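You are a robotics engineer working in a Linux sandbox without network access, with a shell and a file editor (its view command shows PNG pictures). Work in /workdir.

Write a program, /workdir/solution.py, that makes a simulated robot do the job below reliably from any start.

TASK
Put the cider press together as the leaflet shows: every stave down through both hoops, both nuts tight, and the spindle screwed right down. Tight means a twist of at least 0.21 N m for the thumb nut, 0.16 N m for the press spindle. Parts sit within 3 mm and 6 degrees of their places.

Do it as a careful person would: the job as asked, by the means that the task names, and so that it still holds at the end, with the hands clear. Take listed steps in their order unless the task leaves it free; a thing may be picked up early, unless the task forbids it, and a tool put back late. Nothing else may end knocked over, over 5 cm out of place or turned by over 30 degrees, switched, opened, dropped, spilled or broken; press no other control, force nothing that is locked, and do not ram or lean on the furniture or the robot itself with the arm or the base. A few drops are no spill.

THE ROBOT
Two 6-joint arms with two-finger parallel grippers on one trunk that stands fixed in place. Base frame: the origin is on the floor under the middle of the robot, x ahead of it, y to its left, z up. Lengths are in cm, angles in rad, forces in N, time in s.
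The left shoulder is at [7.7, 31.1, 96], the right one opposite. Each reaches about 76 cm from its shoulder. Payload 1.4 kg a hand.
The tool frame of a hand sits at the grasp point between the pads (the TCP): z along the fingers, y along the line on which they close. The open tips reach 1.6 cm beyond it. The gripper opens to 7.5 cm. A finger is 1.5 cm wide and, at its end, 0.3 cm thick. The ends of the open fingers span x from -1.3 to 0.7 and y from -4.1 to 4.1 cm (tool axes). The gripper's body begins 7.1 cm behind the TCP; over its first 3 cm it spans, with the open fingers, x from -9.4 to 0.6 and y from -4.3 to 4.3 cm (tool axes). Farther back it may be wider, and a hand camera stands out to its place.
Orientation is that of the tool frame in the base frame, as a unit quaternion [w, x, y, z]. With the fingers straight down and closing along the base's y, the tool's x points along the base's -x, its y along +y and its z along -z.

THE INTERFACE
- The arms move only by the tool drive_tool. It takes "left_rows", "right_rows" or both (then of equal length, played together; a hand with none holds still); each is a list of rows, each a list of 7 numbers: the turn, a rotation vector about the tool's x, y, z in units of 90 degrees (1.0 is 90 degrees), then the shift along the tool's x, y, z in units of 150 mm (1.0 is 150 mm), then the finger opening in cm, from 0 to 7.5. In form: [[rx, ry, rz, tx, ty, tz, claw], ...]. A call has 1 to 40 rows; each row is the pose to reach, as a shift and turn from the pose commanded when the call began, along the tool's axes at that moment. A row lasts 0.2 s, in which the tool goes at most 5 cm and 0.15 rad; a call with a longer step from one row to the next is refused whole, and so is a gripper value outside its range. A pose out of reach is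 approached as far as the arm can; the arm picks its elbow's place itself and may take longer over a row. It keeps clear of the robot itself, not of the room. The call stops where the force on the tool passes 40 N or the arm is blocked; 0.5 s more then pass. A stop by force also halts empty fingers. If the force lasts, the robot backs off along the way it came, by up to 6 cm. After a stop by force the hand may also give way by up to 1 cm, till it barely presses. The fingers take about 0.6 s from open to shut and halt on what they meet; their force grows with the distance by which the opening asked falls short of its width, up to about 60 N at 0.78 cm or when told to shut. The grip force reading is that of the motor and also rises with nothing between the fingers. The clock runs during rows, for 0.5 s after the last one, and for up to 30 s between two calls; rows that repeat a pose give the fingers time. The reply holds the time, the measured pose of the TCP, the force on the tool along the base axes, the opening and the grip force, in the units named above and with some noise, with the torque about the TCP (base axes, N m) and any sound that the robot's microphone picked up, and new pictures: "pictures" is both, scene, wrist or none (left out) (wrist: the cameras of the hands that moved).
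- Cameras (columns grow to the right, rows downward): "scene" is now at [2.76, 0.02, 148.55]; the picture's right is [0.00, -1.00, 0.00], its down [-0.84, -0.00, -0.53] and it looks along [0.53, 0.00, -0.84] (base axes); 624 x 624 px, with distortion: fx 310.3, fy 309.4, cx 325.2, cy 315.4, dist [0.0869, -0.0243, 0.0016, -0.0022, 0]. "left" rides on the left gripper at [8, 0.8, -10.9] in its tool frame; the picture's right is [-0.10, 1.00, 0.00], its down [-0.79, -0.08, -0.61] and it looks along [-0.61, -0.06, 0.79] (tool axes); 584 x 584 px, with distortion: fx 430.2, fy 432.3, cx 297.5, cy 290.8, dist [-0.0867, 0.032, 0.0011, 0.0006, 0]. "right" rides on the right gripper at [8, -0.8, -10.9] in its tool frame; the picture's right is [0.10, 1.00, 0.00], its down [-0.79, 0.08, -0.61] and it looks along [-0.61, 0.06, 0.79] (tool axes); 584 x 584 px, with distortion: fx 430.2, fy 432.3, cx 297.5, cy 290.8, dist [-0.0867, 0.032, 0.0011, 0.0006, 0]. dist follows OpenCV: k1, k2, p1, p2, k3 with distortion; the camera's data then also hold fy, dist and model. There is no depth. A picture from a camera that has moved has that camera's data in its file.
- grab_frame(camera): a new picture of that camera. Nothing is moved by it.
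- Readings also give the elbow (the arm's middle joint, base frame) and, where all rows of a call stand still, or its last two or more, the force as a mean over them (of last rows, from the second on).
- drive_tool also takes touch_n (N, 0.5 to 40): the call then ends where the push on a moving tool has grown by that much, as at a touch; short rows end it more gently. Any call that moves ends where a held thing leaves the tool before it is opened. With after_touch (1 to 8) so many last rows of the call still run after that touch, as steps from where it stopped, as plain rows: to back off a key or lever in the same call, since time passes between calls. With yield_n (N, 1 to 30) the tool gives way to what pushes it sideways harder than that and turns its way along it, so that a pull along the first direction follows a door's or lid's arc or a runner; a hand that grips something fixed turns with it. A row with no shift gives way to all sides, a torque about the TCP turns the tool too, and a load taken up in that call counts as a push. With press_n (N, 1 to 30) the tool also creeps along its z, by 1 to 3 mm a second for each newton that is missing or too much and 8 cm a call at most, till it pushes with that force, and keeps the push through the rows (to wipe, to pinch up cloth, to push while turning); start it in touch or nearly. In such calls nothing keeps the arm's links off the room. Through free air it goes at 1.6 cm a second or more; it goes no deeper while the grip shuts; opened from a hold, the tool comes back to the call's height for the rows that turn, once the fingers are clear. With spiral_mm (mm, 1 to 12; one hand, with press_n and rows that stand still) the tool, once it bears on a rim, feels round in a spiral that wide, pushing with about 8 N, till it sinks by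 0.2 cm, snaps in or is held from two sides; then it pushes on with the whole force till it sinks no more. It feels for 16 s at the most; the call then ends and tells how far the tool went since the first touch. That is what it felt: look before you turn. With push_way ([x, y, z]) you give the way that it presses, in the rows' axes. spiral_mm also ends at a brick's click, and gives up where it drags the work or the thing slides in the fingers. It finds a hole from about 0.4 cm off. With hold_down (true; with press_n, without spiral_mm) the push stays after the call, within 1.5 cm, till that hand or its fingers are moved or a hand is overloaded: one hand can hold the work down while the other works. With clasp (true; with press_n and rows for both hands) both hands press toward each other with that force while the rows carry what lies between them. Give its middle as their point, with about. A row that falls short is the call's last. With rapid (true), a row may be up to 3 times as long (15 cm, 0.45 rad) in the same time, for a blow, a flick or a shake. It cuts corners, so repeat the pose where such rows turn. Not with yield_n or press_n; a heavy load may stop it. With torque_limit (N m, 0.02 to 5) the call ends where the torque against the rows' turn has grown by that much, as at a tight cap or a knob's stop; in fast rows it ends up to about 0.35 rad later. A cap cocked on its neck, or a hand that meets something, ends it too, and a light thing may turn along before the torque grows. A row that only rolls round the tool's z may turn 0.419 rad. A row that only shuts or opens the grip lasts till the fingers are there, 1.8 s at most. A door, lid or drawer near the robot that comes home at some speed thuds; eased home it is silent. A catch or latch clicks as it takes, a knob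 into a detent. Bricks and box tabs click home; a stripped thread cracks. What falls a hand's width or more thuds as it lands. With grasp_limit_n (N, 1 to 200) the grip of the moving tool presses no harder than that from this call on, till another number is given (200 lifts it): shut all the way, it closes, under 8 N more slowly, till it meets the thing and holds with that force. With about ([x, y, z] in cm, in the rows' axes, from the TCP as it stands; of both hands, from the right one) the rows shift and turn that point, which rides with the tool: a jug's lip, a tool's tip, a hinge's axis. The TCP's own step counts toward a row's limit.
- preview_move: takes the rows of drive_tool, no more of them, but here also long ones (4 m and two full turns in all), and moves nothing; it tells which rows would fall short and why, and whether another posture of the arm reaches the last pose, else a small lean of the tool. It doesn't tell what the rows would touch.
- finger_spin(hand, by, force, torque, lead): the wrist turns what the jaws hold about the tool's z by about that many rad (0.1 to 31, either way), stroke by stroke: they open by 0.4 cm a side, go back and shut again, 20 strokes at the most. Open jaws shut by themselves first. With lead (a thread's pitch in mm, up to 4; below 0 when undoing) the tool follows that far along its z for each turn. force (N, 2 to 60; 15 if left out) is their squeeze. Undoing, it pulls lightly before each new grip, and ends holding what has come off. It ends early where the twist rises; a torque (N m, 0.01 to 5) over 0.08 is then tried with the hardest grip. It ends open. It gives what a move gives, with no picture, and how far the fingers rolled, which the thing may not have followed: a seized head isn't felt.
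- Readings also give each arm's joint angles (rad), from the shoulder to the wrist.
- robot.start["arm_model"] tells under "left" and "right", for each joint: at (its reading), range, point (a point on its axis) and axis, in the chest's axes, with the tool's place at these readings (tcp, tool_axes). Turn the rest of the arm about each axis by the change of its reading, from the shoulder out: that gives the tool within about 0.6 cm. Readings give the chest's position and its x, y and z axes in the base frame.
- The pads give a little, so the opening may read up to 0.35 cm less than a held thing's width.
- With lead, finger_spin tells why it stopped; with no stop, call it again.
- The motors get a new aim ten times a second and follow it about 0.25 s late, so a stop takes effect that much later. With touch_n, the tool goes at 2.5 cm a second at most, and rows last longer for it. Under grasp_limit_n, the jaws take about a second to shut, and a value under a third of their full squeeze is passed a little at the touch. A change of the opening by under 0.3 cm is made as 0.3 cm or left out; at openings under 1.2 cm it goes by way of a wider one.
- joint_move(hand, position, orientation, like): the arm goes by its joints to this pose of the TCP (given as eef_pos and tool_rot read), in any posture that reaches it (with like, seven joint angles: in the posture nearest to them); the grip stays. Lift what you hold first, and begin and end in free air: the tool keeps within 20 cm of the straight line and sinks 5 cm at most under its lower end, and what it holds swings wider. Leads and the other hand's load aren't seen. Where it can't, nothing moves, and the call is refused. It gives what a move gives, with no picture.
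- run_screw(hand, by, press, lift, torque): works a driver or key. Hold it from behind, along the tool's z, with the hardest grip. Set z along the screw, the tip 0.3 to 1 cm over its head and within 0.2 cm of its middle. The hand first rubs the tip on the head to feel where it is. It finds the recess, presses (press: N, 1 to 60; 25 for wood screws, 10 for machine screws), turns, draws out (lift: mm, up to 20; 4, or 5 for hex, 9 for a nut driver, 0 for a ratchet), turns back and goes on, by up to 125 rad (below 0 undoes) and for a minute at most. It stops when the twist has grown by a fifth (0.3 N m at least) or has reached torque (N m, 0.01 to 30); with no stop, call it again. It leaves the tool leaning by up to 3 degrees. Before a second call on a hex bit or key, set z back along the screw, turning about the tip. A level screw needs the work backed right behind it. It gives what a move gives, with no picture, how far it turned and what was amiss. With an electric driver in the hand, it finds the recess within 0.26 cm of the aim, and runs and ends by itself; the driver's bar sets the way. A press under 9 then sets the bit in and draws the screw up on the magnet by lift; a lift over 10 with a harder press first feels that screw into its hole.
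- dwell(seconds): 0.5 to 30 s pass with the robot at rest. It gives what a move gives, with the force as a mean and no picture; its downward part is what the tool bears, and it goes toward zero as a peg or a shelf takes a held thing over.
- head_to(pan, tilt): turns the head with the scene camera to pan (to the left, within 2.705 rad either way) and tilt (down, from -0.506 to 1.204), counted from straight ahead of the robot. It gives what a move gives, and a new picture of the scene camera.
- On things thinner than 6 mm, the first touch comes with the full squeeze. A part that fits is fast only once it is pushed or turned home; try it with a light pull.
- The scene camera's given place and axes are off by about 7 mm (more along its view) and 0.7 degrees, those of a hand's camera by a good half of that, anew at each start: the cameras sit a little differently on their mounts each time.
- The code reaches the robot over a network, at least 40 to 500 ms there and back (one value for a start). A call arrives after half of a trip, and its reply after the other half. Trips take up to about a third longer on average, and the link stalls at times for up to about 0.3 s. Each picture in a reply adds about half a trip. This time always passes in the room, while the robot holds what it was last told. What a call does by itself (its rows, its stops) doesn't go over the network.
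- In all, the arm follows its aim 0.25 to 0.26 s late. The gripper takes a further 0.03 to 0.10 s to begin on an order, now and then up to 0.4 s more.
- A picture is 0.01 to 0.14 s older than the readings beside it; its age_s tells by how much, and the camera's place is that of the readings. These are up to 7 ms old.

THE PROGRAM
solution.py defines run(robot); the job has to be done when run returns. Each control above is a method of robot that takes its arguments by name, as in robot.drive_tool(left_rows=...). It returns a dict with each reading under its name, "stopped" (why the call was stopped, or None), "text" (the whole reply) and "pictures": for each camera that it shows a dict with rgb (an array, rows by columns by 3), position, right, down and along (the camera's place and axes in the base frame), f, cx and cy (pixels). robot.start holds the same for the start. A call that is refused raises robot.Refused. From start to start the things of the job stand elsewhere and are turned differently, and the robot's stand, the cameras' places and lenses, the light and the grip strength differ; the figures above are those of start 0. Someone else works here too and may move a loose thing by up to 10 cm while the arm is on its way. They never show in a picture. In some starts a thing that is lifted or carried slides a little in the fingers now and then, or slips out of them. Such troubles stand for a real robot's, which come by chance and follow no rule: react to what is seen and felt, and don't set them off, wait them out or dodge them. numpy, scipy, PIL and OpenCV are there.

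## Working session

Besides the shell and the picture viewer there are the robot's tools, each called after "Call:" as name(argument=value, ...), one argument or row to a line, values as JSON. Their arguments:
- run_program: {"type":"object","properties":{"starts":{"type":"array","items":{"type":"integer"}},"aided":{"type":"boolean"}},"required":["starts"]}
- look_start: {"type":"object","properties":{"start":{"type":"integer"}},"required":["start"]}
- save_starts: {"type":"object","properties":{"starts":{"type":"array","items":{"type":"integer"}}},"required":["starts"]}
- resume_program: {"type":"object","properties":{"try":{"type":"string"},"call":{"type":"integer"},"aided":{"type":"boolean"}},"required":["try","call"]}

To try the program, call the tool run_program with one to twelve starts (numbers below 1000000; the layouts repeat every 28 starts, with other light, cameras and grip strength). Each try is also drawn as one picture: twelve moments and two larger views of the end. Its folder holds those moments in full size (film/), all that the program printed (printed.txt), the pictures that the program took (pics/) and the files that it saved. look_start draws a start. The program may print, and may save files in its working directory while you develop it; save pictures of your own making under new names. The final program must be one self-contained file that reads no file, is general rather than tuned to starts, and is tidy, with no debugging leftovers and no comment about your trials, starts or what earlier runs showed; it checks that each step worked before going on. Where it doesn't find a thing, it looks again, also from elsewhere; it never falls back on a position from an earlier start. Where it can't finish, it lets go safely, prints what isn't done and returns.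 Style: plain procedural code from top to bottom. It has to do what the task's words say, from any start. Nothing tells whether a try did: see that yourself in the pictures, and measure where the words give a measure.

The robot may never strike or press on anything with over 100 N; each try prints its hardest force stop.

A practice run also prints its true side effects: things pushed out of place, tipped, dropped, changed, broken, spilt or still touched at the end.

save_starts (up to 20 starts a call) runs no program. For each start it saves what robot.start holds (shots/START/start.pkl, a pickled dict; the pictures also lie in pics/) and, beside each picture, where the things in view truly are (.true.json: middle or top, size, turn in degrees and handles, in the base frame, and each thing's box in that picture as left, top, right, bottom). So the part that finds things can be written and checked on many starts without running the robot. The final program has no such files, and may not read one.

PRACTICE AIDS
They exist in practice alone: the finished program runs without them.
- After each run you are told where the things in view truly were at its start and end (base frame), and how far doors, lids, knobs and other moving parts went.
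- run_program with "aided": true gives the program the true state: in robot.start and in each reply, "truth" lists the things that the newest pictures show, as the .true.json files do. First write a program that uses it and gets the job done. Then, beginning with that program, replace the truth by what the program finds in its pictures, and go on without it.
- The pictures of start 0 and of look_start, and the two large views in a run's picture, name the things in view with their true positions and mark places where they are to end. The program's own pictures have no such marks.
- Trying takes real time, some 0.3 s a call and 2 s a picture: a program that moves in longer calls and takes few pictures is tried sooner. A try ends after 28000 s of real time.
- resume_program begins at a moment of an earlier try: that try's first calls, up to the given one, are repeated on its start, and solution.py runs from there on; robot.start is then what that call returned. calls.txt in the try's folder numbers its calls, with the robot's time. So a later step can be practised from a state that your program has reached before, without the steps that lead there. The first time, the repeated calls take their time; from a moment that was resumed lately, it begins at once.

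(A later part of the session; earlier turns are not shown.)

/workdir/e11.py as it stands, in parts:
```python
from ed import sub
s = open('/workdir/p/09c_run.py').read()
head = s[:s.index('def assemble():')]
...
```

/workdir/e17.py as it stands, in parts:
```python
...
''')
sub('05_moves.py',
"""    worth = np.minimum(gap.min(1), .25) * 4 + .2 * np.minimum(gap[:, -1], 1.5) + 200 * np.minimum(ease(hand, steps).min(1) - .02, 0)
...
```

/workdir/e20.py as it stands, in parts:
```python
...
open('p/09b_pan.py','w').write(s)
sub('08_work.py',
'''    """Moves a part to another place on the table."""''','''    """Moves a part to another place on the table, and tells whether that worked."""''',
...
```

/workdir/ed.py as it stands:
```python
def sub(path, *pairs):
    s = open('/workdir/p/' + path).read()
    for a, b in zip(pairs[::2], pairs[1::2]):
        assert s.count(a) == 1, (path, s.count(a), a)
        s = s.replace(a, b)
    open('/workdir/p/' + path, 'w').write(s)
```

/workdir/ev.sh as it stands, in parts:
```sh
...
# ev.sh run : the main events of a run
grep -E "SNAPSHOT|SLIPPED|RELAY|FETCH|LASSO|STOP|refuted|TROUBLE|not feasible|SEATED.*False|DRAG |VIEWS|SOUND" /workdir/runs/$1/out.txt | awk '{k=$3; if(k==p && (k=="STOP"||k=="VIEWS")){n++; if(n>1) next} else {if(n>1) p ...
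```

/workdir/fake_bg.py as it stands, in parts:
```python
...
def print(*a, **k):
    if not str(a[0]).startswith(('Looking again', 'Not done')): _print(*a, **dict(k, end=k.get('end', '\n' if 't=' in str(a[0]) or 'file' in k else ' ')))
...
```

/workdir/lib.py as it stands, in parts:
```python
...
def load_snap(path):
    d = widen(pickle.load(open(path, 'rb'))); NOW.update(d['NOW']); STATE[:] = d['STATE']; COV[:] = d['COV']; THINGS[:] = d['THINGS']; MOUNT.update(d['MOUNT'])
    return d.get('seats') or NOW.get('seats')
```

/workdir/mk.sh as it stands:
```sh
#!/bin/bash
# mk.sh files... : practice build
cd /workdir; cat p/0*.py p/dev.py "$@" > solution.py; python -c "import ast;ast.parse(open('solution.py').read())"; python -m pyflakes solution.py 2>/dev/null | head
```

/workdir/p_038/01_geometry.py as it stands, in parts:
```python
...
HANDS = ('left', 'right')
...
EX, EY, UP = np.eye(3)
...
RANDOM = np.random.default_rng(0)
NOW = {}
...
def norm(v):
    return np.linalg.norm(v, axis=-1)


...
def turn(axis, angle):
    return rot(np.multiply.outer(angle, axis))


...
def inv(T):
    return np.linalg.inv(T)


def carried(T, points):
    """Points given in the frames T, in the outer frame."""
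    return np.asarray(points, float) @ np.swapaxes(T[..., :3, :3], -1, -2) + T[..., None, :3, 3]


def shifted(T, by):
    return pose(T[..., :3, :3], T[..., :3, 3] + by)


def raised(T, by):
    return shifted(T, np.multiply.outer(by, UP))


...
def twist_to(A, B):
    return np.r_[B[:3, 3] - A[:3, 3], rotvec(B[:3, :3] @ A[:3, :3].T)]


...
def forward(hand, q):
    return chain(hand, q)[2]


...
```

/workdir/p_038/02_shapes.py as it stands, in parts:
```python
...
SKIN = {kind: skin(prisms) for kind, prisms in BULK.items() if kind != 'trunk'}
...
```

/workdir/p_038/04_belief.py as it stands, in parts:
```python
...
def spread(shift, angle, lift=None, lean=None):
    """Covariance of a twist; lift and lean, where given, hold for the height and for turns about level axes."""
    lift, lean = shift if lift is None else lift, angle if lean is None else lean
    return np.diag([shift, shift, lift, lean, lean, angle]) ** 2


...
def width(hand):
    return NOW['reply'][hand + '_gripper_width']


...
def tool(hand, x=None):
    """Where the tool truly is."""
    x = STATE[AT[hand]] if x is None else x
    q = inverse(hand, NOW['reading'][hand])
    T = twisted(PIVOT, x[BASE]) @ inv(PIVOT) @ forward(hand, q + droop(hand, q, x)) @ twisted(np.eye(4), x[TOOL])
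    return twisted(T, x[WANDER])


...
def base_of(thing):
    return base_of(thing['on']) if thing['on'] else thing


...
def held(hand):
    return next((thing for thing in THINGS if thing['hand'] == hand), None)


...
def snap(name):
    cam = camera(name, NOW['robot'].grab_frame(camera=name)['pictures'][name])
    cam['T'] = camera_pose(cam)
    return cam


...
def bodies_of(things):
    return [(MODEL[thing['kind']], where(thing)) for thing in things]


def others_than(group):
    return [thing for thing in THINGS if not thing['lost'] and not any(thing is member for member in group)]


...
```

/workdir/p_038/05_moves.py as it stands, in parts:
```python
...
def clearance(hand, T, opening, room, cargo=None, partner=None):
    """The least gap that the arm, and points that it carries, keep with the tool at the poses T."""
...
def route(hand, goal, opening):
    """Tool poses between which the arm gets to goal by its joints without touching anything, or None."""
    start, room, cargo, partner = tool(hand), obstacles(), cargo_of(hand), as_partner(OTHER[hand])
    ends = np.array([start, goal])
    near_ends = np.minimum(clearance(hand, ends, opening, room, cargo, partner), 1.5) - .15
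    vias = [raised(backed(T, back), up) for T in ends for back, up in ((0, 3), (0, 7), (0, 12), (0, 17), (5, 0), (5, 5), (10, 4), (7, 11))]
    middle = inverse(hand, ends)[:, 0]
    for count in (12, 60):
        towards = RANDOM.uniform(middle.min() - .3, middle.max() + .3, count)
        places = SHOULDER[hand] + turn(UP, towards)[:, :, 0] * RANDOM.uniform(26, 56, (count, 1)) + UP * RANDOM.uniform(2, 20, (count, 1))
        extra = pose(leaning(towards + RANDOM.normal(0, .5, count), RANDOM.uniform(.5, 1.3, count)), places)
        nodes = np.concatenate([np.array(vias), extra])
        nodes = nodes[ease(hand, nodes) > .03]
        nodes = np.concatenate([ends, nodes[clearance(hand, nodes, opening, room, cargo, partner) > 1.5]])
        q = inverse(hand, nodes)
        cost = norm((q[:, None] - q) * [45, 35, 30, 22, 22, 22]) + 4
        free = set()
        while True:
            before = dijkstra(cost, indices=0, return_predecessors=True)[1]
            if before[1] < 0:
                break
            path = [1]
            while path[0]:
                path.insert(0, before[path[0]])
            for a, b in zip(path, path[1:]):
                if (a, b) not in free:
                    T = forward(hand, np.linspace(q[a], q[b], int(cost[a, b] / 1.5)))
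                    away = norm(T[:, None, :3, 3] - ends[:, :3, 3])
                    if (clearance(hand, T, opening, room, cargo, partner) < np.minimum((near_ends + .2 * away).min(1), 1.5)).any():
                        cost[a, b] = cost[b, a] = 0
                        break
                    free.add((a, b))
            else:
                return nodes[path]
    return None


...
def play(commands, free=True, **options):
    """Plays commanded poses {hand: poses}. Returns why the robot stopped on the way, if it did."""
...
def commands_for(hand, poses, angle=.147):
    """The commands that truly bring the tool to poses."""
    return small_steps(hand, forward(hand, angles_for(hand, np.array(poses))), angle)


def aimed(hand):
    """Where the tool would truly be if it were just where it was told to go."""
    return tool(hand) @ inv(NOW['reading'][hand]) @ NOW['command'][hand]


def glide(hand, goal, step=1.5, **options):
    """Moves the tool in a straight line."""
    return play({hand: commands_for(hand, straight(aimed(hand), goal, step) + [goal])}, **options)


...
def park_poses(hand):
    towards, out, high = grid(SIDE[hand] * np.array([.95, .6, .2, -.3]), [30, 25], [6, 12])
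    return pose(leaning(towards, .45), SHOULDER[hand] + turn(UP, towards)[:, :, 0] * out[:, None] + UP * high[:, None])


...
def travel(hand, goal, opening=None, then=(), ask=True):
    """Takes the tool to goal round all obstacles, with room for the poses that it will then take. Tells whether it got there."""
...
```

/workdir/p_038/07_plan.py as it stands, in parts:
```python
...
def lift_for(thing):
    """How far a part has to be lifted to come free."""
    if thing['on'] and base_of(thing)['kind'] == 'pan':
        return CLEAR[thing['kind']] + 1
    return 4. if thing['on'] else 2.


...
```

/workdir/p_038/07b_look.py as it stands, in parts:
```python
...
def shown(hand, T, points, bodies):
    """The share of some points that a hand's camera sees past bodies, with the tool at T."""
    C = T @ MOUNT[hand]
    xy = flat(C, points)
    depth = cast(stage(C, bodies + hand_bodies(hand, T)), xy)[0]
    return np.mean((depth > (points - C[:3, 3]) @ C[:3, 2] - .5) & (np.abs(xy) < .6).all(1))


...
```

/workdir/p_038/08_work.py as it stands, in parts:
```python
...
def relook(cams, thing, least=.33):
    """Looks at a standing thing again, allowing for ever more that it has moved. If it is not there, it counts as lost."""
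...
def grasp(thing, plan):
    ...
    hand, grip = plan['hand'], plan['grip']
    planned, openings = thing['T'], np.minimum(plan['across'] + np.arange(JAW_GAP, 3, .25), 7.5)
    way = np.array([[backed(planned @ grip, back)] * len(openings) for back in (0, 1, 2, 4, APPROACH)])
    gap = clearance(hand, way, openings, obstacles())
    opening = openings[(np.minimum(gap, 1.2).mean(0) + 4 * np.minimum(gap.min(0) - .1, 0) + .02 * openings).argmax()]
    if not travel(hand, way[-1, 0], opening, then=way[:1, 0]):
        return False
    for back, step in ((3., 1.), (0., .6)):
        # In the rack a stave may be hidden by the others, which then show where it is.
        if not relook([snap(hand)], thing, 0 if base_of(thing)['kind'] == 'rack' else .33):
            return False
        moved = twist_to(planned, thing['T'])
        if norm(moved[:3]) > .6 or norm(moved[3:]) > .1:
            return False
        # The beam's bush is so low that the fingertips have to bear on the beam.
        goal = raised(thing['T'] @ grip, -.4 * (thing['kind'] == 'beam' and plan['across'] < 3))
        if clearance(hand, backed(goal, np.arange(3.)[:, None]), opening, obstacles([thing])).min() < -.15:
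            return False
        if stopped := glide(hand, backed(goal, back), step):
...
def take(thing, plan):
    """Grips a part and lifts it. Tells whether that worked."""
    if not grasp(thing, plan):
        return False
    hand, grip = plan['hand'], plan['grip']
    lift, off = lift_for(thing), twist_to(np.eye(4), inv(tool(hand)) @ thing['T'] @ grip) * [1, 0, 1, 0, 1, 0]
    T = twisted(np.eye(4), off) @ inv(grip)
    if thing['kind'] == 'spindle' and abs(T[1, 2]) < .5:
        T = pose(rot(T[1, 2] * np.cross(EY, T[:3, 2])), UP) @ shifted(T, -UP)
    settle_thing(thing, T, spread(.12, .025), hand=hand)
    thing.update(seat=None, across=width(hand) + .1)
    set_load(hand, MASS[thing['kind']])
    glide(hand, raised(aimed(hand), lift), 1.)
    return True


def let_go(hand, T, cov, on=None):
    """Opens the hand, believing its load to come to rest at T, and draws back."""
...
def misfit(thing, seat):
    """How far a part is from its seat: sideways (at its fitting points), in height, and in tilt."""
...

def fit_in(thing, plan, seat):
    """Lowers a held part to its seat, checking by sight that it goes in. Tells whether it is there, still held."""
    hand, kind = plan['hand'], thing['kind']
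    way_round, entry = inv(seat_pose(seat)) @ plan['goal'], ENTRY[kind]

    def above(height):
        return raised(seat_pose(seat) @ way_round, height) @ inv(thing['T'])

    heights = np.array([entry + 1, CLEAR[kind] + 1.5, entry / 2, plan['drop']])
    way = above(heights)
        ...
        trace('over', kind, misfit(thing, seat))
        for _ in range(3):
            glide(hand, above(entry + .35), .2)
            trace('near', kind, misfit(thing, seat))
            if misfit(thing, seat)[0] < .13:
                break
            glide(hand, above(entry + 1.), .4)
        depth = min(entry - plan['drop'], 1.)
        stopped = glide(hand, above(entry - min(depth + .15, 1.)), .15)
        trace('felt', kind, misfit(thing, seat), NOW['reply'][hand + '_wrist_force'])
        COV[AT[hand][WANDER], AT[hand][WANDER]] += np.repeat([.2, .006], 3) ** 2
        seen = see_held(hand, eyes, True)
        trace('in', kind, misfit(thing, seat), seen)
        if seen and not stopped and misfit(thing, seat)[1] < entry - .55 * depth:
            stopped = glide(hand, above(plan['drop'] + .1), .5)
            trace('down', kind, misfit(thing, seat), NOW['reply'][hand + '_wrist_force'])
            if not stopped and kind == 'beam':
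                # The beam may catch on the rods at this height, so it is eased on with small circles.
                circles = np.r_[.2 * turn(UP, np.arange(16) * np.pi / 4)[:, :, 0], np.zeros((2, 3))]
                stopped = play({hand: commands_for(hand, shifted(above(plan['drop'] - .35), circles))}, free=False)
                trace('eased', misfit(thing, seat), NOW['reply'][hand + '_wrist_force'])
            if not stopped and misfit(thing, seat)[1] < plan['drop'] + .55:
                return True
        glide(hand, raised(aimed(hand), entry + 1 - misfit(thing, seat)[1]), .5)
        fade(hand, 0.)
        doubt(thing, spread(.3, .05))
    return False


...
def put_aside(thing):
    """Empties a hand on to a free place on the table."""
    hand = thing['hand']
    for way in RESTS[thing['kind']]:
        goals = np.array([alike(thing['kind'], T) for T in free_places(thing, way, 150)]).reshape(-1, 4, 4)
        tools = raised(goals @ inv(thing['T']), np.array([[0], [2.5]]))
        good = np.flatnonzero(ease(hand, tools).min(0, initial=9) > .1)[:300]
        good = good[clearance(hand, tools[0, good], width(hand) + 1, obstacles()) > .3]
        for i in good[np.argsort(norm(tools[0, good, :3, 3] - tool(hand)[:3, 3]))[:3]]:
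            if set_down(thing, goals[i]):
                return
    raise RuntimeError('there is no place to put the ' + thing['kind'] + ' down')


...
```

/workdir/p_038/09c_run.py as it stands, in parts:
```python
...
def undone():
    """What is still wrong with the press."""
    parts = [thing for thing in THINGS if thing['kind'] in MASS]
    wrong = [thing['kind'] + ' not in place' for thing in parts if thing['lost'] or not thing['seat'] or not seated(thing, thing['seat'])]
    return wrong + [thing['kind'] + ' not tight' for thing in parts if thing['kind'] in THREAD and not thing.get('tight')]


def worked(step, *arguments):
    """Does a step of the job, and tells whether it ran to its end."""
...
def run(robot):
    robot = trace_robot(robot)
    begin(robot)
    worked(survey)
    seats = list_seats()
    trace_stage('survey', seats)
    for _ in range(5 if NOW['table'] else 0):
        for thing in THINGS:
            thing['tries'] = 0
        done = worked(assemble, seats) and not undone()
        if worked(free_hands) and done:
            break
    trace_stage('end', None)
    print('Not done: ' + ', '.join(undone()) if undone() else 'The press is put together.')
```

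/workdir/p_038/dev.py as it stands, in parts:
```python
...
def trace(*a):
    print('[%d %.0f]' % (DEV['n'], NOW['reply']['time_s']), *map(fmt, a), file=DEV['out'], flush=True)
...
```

View /workdir/v/a.png

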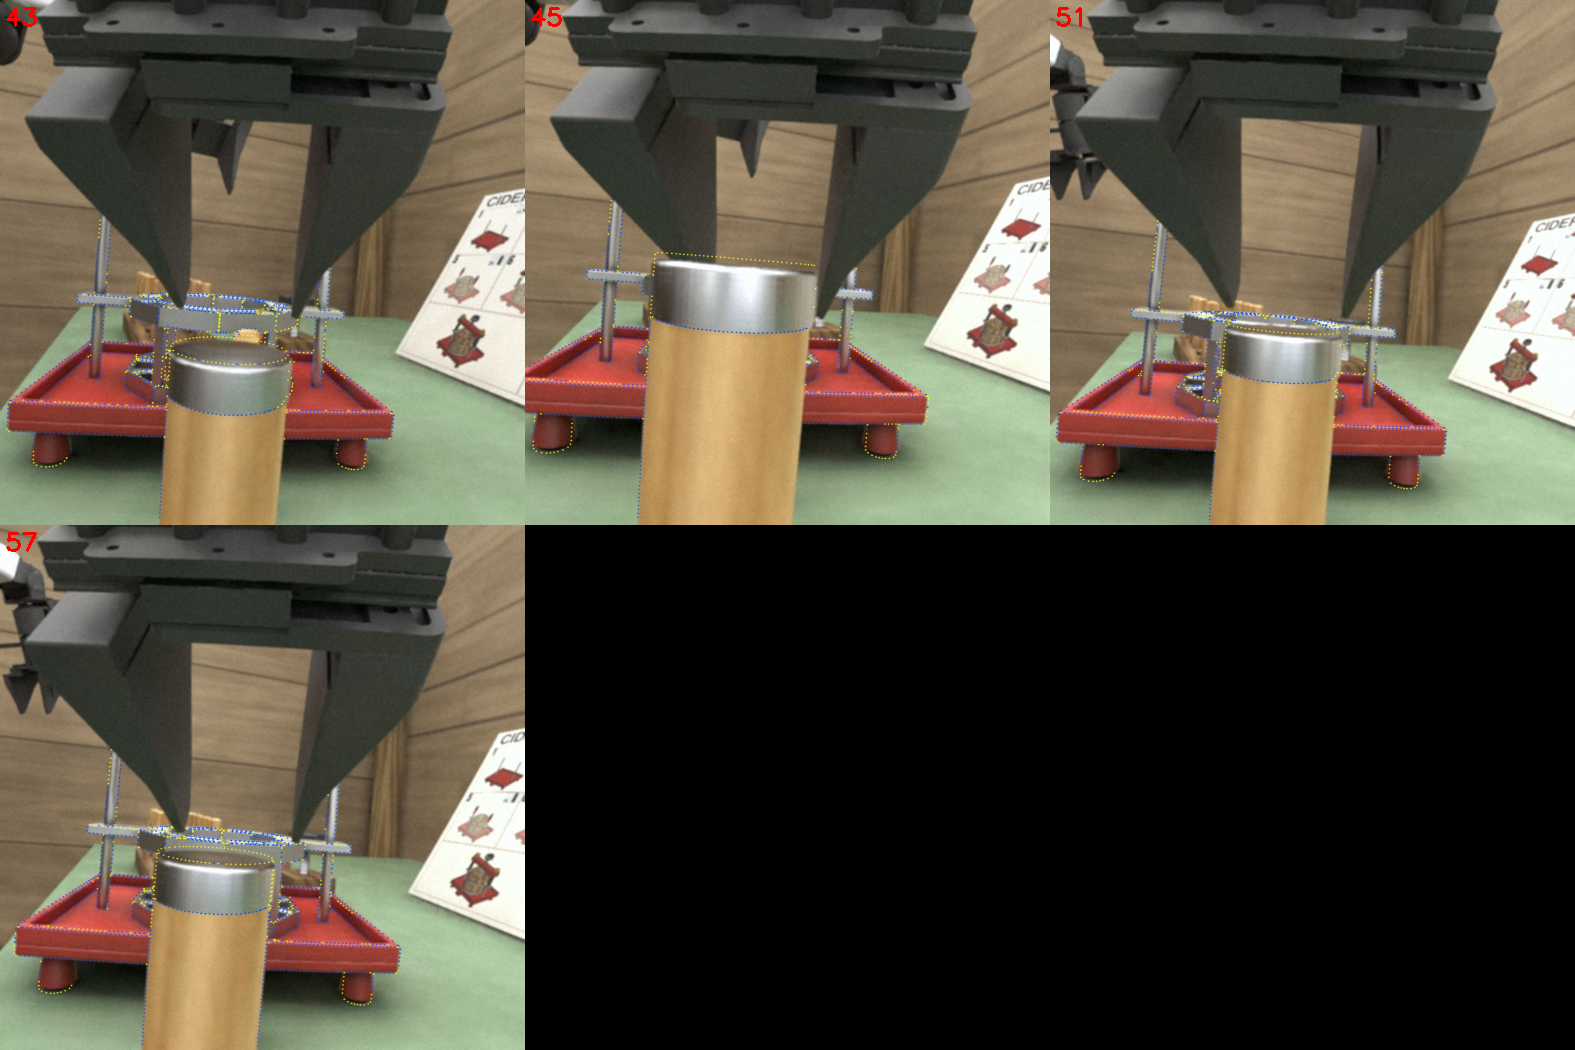

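```bash
cd /workdir && cat > e30.py <<'EOF'
from ed import sub
sub('05_moves.py',
"""    for count in (12, 60):
""", """    for count in (12, 60, 120):
""",
"""        nodes = np.concatenate([np.array(vias), extra])
""", """        nearby = shifted(ends, RANDOM.uniform([-10, -10, 0], [10, 10, 10], (count - 12, 2, 3))).reshape(-1, 4, 4)
        nodes = np.concatenate([np.array(vias), extra, nearby])
""")
sub('08_work.py',
"""        # In the rack a stave may be hidden by the others, which then show where it is.
        if not relook([snap(hand)], thing, 0 if base_of(thing)['kind'] == 'rack' else .33):
""", """        # Where other things hide it, as in the rack, they show where it is.
        in_sight = shown(hand, tool(hand), carried(thing['T'], SKIN[thing['kind']]), bodies_of(others_than([thing])))
        trace('in sight', thing['kind'], in_sight)
        if not relook([snap(hand)], thing, 0 if in_sight < .12 or base_of(thing)['kind'] == 'rack' else .33):
""",
"""    lift, off = lift_for(thing), twist_to(""", """    thing['home'] = thing['T'], thing['on'], lift_for(thing)
    lift, off = lift_for(thing), twist_to(""",
"""def fit_in(thing, plan, seat):
""", """def wiggle(hand, goal):
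    \"\"\"Eases a part that catches on an edge with small circles. Returns why the robot stopped, if it did.\"\"\"
    circles = np.r_[.28 * turn(UP, np.arange(16) * np.pi / 4)[:, :, 0], np.zeros((2, 3))]
    return play({hand: commands_for(hand, shifted(goal, circles))}, free=False)


def fit_in(thing, plan, seat):
""",
"""        stopped = glide(hand, above(entry - min(depth + .15, 1.)), .15)
        trace('felt', kind, misfit(thing, seat), NOW['reply'][hand + '_wrist_force'])
""", """        inside = above(entry - min(depth + .15, 1.))
        stopped = glide(hand, inside, .15)
        trace('felt', kind, misfit(thing, seat), NOW['reply'][hand + '_wrist_force'])
        if not stopped and misfit(thing, seat)[1] > entry - .55 * depth:
            stopped = wiggle(hand, inside)
            trace('wiggled', kind, misfit(thing, seat), NOW['reply'][hand + '_wrist_force'])
""",
"""            if not stopped and kind == 'beam':
                # The beam may catch on the rods at this height, so it is eased on with small circles.
                circles = np.r_[.2 * turn(UP, np.arange(16) * np.pi / 4)[:, :, 0], np.zeros((2, 3))]
                stopped = play({hand: commands_for(hand, shifted(above(plan['drop'] - .35), circles))}, free=False)
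""", """            # The beam may catch on the rods just where it is let go.
            if not stopped and (kind == 'beam' or misfit(thing, seat)[1] > plan['drop'] + .55):
                stopped = wiggle(hand, above(plan['drop'] - .35 * (kind == 'beam')))
""")
EOF
python e30.py; grep -n "def shifted" -A6 p/01_geometry.py; grep -n "^SKIN" -B1 -A3 p/02_shapes.py | cut -c1-200
cat > t70.py <<'EOF'
exec(open('/workdir/lib.py').read())
seats = load_snap('/workdir/runs/038_start369/snap_hoop.pkl')
hand='right'
print({k:len(v) for k,v in SKIN.items()})
for i in range(6):
    t=time.time(); p=route(hand, park_poses(hand)[0], width(hand)); print(None if p is None else p[:,:3,3].round(0).tolist(), time.time()-t)
EOF
OMP_NUM_THREADS=1 python t70.py
```

```text
62:def shifted(T, by):
63-    return pose(T[..., :3, :3], T[..., :3, 3] + by)
64-
65-
66-def raised(T, by):
67-    return shifted(T, np.multiply.outer(by, UP))
68-
165-
166:SKIN = {kind: skin(prisms) for kind, prisms in BULK.items() if kind != 'trunk'}
167-BALLS = {hand: hand_balls(hand) for hand in HANDS}
{'pan': 360, 'hoop': 156, 'stave': 36, 'rack': 144, 'plunger': 94, 'sleeve': 32, 'nut': 20, 'beam': 86, 'spindle': 50, 'block': 60, 'leaflet': 2206, 'press': 573}
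None 4.0638885498046875
None 2.6781997680664062
[[49.0, 23.0, 87.0], [48.0, 24.0, 88.0], [53.0, -27.0, 114.0], [23.0, -54.0, 102.0]] 1.9742279052734375
None 2.7670738697052
None 2.998499870300293
None 2.8622937202453613
```

```bash
cd /workdir && cat > e31.py <<'EOF'
from ed import sub
sub('05_moves.py',
'''    """Tool poses between which the arm gets to goal by its joints without touching anything, or None."""
''', '''    """Tool poses between which the arm gets to goal by its joints without touching anything, or None.

    If the hand is hemmed in, more ways are tried, and at last narrower ones.
    """
''',
"""    near_ends = np.minimum(clearance(hand, ends, opening, room, cargo, partner), 1.5) - .15
""", """    at_ends = clearance(hand, ends, opening, room, cargo, partner)
""",
"""    for count in (12, 60, 120):
""", """
    def roomy(T, least, slope):
        wanted = np.minimum(at_ends, least) - .15 + slope * norm(T[:, None, :3, 3] - ends[:, :3, 3])
        return clearance(hand, T, opening, room, cargo, partner) >= np.minimum(wanted.min(1), 1.5)

    for count, *margin in ((12, 1.5, .2), (60, 1.5, .2), (100, .7, .07)):
""",
"""        nodes = np.concatenate([ends, nodes[clearance(hand, nodes, opening, room, cargo, partner) > 1.5]])
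""", """        nodes = np.concatenate([ends, nodes[roomy(nodes, *margin)]])
""",
"""                    T = forward(hand, np.linspace(q[a], q[b], int(cost[a, b] / 1.5)))
                    away = norm(T[:, None, :3, 3] - ends[:, :3, 3])
                    if (clearance(hand, T, opening, room, cargo, partner) < np.minimum((near_ends + .2 * away).min(1), 1.5)).any():
""", """                    if not roomy(forward(hand, np.linspace(q[a], q[b], int(cost[a, b] / 1.2))), *margin).all():
""")
EOF
python e31.py; OMP_NUM_THREADS=1 python t70.py
```

```text
{'pan': 360, 'hoop': 156, 'stave': 36, 'rack': 144, 'plunger': 94, 'sleeve': 32, 'nut': 20, 'beam': 86, 'spindle': 50, 'block': 60, 'leaflet': 2206, 'press': 573}
[[49.0, 23.0, 87.0], [51.0, -23.0, 103.0], [23.0, -54.0, 102.0]] 2.3309450149536133
[[49.0, 23.0, 87.0], [54.0, 13.0, 90.0], [23.0, -54.0, 102.0]] 1.2785959243774414
[[49.0, 23.0, 87.0], [57.0, -22.0, 99.0], [23.0, -54.0, 102.0]] 1.120251178741455
[[49.0, 23.0, 87.0], [51.0, 19.0, 90.0], [23.0, -54.0, 102.0]] 1.2655766010284424
[[49.0, 23.0, 87.0], [46.0, -39.0, 110.0], [23.0, -54.0, 102.0]] 1.2628159523010254
[[49.0, 23.0, 87.0], [42.0, -47.0, 103.0], [23.0, -54.0, 102.0]] 1.1415400505065918
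```

```bash
cd /workdir && cat > e32.py <<'EOF'
from ed import sub
sub('08_work.py',
'''    """Empties a hand on to a free place on the table."""
''', '''    """Empties a hand on to a free place on the table, or else puts its load back where it came from."""
''',
"""    raise RuntimeError('there is no place to put the ' + thing['kind'] + ' down')
""", """    T, on, lift = thing['home']
    over = raised(T, lift) @ inv(thing['T'])
    if norm(twist_to(over, aimed(hand))) > 1 and not travel(hand, over):
        raise RuntimeError('there is no place to put the ' + thing['kind'] + ' down')
    trace('PUT BACK', thing['kind'])
    glide(hand, raised(over, -lift), .3)
    let_go(hand, T, spread(.25, .04, 0, 0), on)
    relook([snap(hand)], thing)
""")
sub('09c_run.py',
"""        done = worked(assemble, seats) and not undone()
""", """        done = not any(held(hand) for hand in HANDS) and worked(assemble, seats) and not undone()
""")
EOF
python e32.py; ./mk.sh; cat fk.sh; sed -i 's/SNAPSHOT|SLIPPED/SNAPSHOT|PUT BACK|SLIPPED/' ev.sh; timeout 550 ./fk.sh 5:1 17:2
```

```text
#!/bin/bash
# fk.sh layout[:seed]... : fake on two cores
cd /workdir; export OMP_NUM_THREADS=1
printf '%s\n' "$@" | xargs -P 2 -I{} bash -c 'a={}; k=${a%%:*}; [[ $a == *:* ]] && export SEED=${a##*:}; timeout 1500 python fake.py $k > /tmp/fk_$a.txt 2>&1; cat /tmp/fk_$a.txt | tr -d "\n\047" | sed "s/The press is put together./OK/; s/fell \[\] //; s/moved \[\] //; s/reach 0//; s/fetch 0 //; s/lasso 0 //" | cut -c1-300; echo' | grep .
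5 1 OK    t=1064 calls=372 pics=226 cpu=60 awk 0.0 drags 2 relays [plunger] minworth 0.60 drops [1.2, 0.6] strokes [190, 200, 200, 140] 
17 2 OK    t=1075 calls=418 pics=234 cpu=82 awk 12.3 drags 1 relays [sleeve, beam] minworth 0.07 drops [0.6, 1.8, 1.8, 1.2, 1.2, 1.2] strokes [60, 170, 70, 120] 
```

```bash
cd /workdir && cat p/09_screw.py p/09b_pan.py
```

```text
# ---------------------------------------------------------------- screwing

# The pitch, the height and width of the wheel, the grip for tightening, and the twist to be read then, friction allowed for.
THREAD = dict(nut=dict(pitch=.125, wheel=1.08, across=3., grip=200, twist=.4),
              spindle=dict(pitch=.3, wheel=SHAFT + .6, across=2 * KNOB, grip=25, twist=.35))
WIDE_GAP = 2.5


def stroke_plan(thing):
    """The hand and lean with the longest stroke round a threaded part: the tool's axes at its middle, and half its angle."""
    thread, room, plans = THREAD[thing['kind']], obstacles([thing]), []
    centre, angles = seat_pose(thing['seat'])[:3, 3] + thread['wheel'] * UP, np.radians(np.arange(-180, 181, 5))
    for hand in HANDS:
        for tilt, margin in zip(*grid(np.radians(np.arange(10, 61, 10)), [.14, .06])):
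            R = leaning(heading(centre - SHOULDER[hand]) + angles, tilt)
            poses = raised(backed(pose(R, centre), 1.), np.array([[0], [misfit(thing, thing['seat'])[1] + .4]]))
            good = ease(hand, poses).min(0) > margin
            good[good] = clearance(hand, poses[:, good], thread['across'] + WIDE_GAP, room).min(0, initial=9) > .2
            q = angles_for(hand, poses[0])
            good[1:] &= np.abs(np.diff(q, axis=0)).max(1) < .2
            for i, j in np.flatnonzero(np.diff(np.r_[0, good, 0])).reshape(-1, 2) - [0, 1]:
                if j > i + 3 and ease(hand, backed(poses[1, (i + j) // 2], 4.)) > .03:
                    half = min(angles[(j - i) // 2] - angles[0], 1.75)
                    worth = half - .2 * tilt + .3 * min(q[i:j, 2].min(), 1.2) + 4 * margin
                    plans.append(dict(hand=hand, R=R[(i + j) // 2], half=half, worth=worth))
    if not plans:
        raise RuntimeError('I cannot reach to turn the ' + thing['kind'])
    return max(plans, key=lambda plan: plan['worth'])


def gauge(hand, thing):
    """Measures how far a threaded part still is above its seat."""
    cam, pan = snap(hand), of_kind('pan')[0]
    for lift, least in ((.12, .3), (.5, .3), (.12, .15)):
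        if see_anew([cam], [(thing, spread(.01, .002, lift)), (pan, spread(lift / 2, lift / 20, 0, 0))], [([thing], least), (press(), .3)]):
            return misfit(thing, thing['seat'])[1]
    withdraw(hand)
    lose(thing if fits(press(), .3) else pan)
    raise InterruptedError('the ' + thing['kind'] + ' does not show where it should')


def screw(thing, tighten):
    """Runs a threaded part down to its seat, stroke by stroke, and if asked goes on till the twist shows it to be tight."""
    kind, plan = thing['kind'], stroke_plan(thing)
    thread, hand, half = THREAD[kind], plan['hand'], plan['half']
    wide, descent = thread['across'] + WIDE_GAP, thread['pitch'] * half / np.pi
    trace('STROKES', kind, hand, np.degrees(2 * half))

    def poses(angles, heights):
        centre = seat_pose(thing['seat'])[:3, 3] + thread['wheel'] * UP
        return raised(backed(pose(turn(UP, angles) @ plan['R'], centre), 1.), heights)

    def swing(opening, angles, heights, pace, **options):
        way = paced(lambda s: poses(np.interp(s, [0, 1], angles), np.interp(s, [0, 1], heights)), 5, pace)
        NOW['opening'][hand] = opening
        return play({hand: np.concatenate([NOW['command'][hand][None], commands_for(hand, way, .4)])}, opening > 0, rapid=True, **options)

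    def twist():
        return NOW['reply'][hand + '_ft_torque'][2]

    high, tight = misfit(thing, thing['seat'])[1], 0
    if not travel(hand, backed(poses(0., high + .2), 4.), wide, then=poses(np.linspace(-half, half, 7), high)):
        return False
    high = gauge(hand, thing)
    glide(hand, backed(poses(0., high + .2), 3.), 1.)
    high = gauge(hand, thing)
    glide(hand, poses(0., high + .2), .6)
    swing(wide, [0., -half], [high + .2] * 2, .2)
    high, at = gauge(hand, thing), -half
    stiff, done = False, False
    for stroke in range(int(2 * high / descent) + 12):
        swing(wide, [at, half], [high + .2] * 2, .3)
        at = half
        if stroke % 3 == 0 or high < .12 + descent or stiff:
            high = gauge(hand, thing)
            trace('gauge', kind, high)
        down = high < .12 or stiff and high < .3
        done = down and (tight >= 2 or not tighten)
        if done:
            break
        if down:
            while at > .18 - half and tight < 2:
                swing(0., [at, at - .18], [high] * 2, .08, grasp_limit_n=thread['grip'])
                at, tight = at - .18, tight + (twist() > thread['twist'])
                trace('twist', kind, twist(), width(hand))
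        else:
            push = .25 * (high > THREAD_TOP[kind] - .08)
            stopped = swing(0., [at, -half], [high - push, high - push - descent], .2, grasp_limit_n=LIGHT_GRIP)
            trace('turn', kind, twist(), width(hand), NOW['reply'][hand + '_wrist_force'])
            at, stiff = -half, twist() > .17
            if stopped or width(hand) < thread['across'] - .6:
                at = heading((tool(hand)[:3, :3] @ plan['R'].T)[:, 0])
                break
            thing['T'], high = raised(thing['T'], -descent), high - descent
    swing(wide, [at, 0.], [high + .2] * 2, .3)
    withdraw(hand)
    return done


def screw_home(thing, tighten):
    if not thing.get('tight') and not any(screw(thing, tighten) for _ in range(3)):
        raise RuntimeError('the ' + thing['kind'] + ' does not screw down tight')
    thing['tight'] = thing.get('tight') or tighten


# ---------------------------------------------------------------- bringing the pan within reach

# Pulled by a rod, the pan swings round a point this far behind that rod.
TRAIL = 23.
FEET = np.transpose(grid([-9.26, 9.26], [-6.25, 6.25], [0]))
ROD_GRIPS = grips([([0, 0, z], ALL_ROUND, .78, .02 * z) for z in (6.5, 8.5, 10.5)], np.arange(52.5, 91, 7.5), -1.4)


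def trailed(T, rod, ways):
    """The poses that the pan passes when the rod at x = rod is pulled straight by each of ways."""
    share = np.linspace(0, 1, 7)[1:, None]
    off = wrapped(heading(rod * T[:3, 0]) - heading(ways))
    turned = 2 * np.arctan(np.tan(off / 2) * np.exp(-share * norm(ways) / TRAIL)) - off
    return shifted(swung(T, carried(T, [rod * EX])[0], turned), share[..., None] * ways)


def awkwardness(T, reaches=()):
    """How hard the work is with the pan at the poses T.

    It should be near both arms, with the rods askew to the nearer one, and clear of an arm that reaches past it.
    """
    rack = of_kind('rack')[0]['T'][:3, 3]
    main = min(HANDS, key=lambda hand: norm(rack - SHOULDER[hand]))
    near, far = ((T[..., :3, 3] - SHOULDER[hand])[..., :2] for hand in (main, OTHER[main]))
    askew = np.abs(wrapped(heading(T[..., :3, 0]) - heading(near), np.pi))
    turned = 14 * np.maximum(askew - 1.08, 0) + 9 * np.maximum(.45 - askew, 0)
    cost = np.maximum(np.abs(norm(near) - 41) - 6, 0) + .35 * np.clip(norm(far) - 52, 0, 18) + turned * np.clip((norm(near) - 42) / 6, 0, 1)
    for points, radii in reaches:
        cost = cost + 8 * np.maximum(2.5 - gaps(carried(inv(T), points), radii, prism_set([(BULK['pan'], np.eye(4))])).min(-1), 0)
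    return cost


def pan_gaps(poses, things):
    """The gaps between the pan, at each of some poses, and each of some things."""
    room, backwards = prism_set([(BULK['pan'][[0, 2]], np.eye(4))]), inv(poses)
    outlines = [np.unique(np.round(carried(thing['T'], SKIN[thing['kind']])[:, :2]), axis=0) for thing in things]
    return np.stack([gaps(carried(backwards, np.insert(xy, 2, TABLE + 2.7, 1)), 0., room, 6.).min(-1) for xy in outlines], -1)


def drag_plan(T, rod, way):
    """The best hand and grip for pulling the pan from T by a rod, or None. Loose parts that are in the way do not count."""
    pan, best = of_kind('pan')[0], None
    grip, across, cost = ROD_GRIPS
    grip, passed = shifted(grip, rod * EX), trailed(T, rod, way[None])[:, 0]
    others = standing([pan] + [thing for thing in THINGS if thing.get('in the way')])
    for hand in HANDS:
        worth = pick_ease(hand, pan, T, T @ grip, across + 1, prism_set(others + [(BULK['pan'], T)]))
        for share, P in zip(np.linspace(0, 1, 7)[1:], passed):
            good = np.flatnonzero(worth > 0)
            tools = shifted(T @ grip[good], share * way)
            room = prism_set(others + [(np.delete(BULK['pan'], 3 + (rod > 0), 0), P)])
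            worth[good] = np.minimum(worth[good], np.minimum(ease(hand, np.array([tools, backed(tools, APPROACH)])).min(0) - .05,
                                                             clearance(hand, tools, 3., room) - .8))
        worth = np.where(worth > 0, worth - cost, -9)
        if worth.max() > (best['worth'] if best else -9):
            best = dict(worth=worth.max(), hand=hand, grip=grip[worth.argmax()], across=.78)
    return best


def plan_drags(price, reaches):
    """The best series of up to three pulls [(rod, way, poses passed)], and the loose parts that would be in their way.

    Each such part adds a price to the awkwardness.
    """
    pan = of_kind('pan')[0]
    things = [thing for thing in others_than([pan]) if not thing['on']]
    fixed = np.array([thing['kind'] not in MASS for thing in things])
    least = np.minimum(np.where(fixed, 2., 3.), pan_gaps(pan['T'], things) - .3)
    towards, far = grid(np.radians(np.arange(0, 360, 15)), [3, 6, 9, 12, 15, 19])
    ways = turn(UP, towards)[:, :, 0] * far[:, None]
    best = awkwardness(pan['T'], reaches), pan['T'], [], np.zeros(len(things), bool)
    series = [best]
    for count in (1, 2, 3):
        longer = []
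        for _, T, drags, met in series:
            for rod in (-ROD, ROD):
                poses = trailed(T, rod, ways)
                hit = (pan_gaps(poses, things) < least).any(0) | met
                footing = inland(carried(poses, FEET)).min((0, 2)) > min(3.5, inland(carried(pan['T'], FEET)).min() - .2)
                cost = awkwardness(poses[-1], reaches) + 1.2 * count + price * hit.sum(1) + .02 * far
                longer += [(cost[i], poses[-1, i], drags + [(rod, ways[i], poses[:, i])], hit[i])
                           for i in np.flatnonzero(footing & ~hit[:, fixed].any(1))]
        series = []
        for item in sorted(longer, key=lambda item: item[0] - price * item[3].sum() / 2)[:300]:
            if len(series) < 8 and all(norm(twist_to(item[1], other[1]) * [1, 1, 0, 0, 0, 10]) > 3 for other in series):
                for thing, met in zip(things, item[3]):
                    thing['in the way'] = met
                if drag_plan(item[2][-2][2][-1] if count > 1 else pan['T'], *item[2][-1][:2]):
                    series.append(item)
        best = min([best] + series, key=lambda item: item[0])
    for thing in things:
        thing['in the way'] = False
    return best[2], [thing for thing, met in zip(things, best[3]) if met]


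def drag(rod, way):
    """Pulls the pan by one of its rods, and finds where it has got to."""
    pan = of_kind('pan')[0]
    plan = drag_plan(pan['T'], rod, way)
    trace('DRAG', rod, way, plan and (plan['hand'], plan['worth']))
    if plan and grasp(pan, plan):
        hand, start = plan['hand'], tool(plan['hand'])
        make_way(OTHER[hand], as_partner(hand, shifted(start, np.outer([0, .5, 1], way))))
        # The hand lifts a little, so that it cannot wedge the pan against the table, and then makes up for its own give.
        if not glide(hand, shifted(aimed(hand), way + .6 * unit(way) + .7 * UP), .8, free=False):
            short = (start - tool(hand))[:3, 3] * [1, 1, 0] + way + .5 * unit(way)
            glide(hand, shifted(aimed(hand), unit(short) * min(norm(short), 2.5)), .5, free=False)
        trace('pulled', NOW['reply'][hand + '_wrist_force'], twist_to(aimed(hand), tool(hand)))
        glide(hand, tool(hand), free=False)
        moved = (tool(hand) - start)[:3, 3] * [1, 1, 0]
        set_jaws(hand, 3.)
        settle_thing(pan, trailed(pan['T'], rod, moved[None])[-1, 0], spread(.8, .08, 0, 0))
        glide(hand, backed(aimed(hand), APPROACH))
        lose(pan)
    search()
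    trace('pan at', pan['T'][:3, 3], pan['was'] and twist_to(pan['was'][0], pan['T']), awkwardness(pan['T']))


def clearing_plan(thing, drags, in_the_way, seats):
    """The best move of a part if the pan would run into it or the finished press would hide it, or None."""
    pan, start = of_kind('pan')[0], of_kind('pan')[0]['T']
    end = drags[-1][2][-1] if drags else start
    pan['T'], NOW['ghosts'] = end, [(BULK['press'], end)] * (thing['kind'] != 'hoop')
    needed = any(thing is other for other in in_the_way) or best_pick(thing)[0] < .08
    NOW['ghosts'] += [(BULK['pan'], T) for _, _, poses in drags for T in poses] + [(BULK['pan'], start)]
    places = free_places(thing, RESTS[thing['kind']][0], 40) if needed else []
    NOW['ghosts'], pan['T'] = [], start
    options, pan['T'] = pick_options(thing, thing['T'], ANY_GRIPS) if needed else [], end
    places = places if options else []
    onward = [max((plan['worth'] for seat in seats[thing['kind']] if (plan := seat_plan(thing, seat, T))), default=-1) for T in places]
    pan['T'] = start
    plans = [dict(plan, worth=min(plan['worth'], worth)) for T, worth in zip(places, onward)
             if (plan := best_put(thing, options, alike(thing['kind'], T)))]
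    trace('clear', thing['kind'], needed, len(places), len(plans))
    return max(plans, key=lambda plan: plan['worth'], default=None)


def gather():
    """Pulls in the small parts that are out of reach, while the hoop frame is still free for that."""
    for thing in of_kind('nut') + of_kind('sleeve'):
        for _ in range(4):
            if from_arms(pivot(thing)) > 66 and best_pick(thing, [other for other in THINGS if other is not thing])[0] < .12:
                try:
                    lasso(thing)
                except InterruptedError as mishap:
                    print('Looking again:', mishap)
                search()


def bring_pan(seats):
    """Clears the way and pulls the pan off any part that it hides, and then to where both arms can work on it."""
    pan = of_kind('pan')[0]
    for _ in range(3):
        picks = [best_pick(thing, [pan]) for thing in loose_parts() if best_pick(thing)[0] < 0]
        reaches = [balls for worth, balls in picks if worth > 0]
        drags, in_the_way = plan_drags(1.5, reaches)
        trace('DRAGS', len(reaches), awkwardness(of_kind('pan')[0]['T']), [(rod, way[:2]) for rod, way, _ in drags], drags and awkwardness(drags[-1][2][-1]), [t['kind'] for t in in_the_way])
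        for thing in loose_parts():
            for _ in range(3):
                plan = clearing_plan(thing, drags, in_the_way, seats)
                settled = not plan or relay(thing, plan)
                search()
                if settled:
                    break
        for _ in range(5):
            drags = plan_drags(99., reaches)[0]
            if not drags:
                break
            drag(*drags[0][:2])
        if not reaches and (awkwardness(pan['T']) < 9 or not in_the_way):
            return
```

```bash
cd /workdir && rm -rf p_039 && cp -r p p_039 && ./mk.sh
```

```text
(no output)
```

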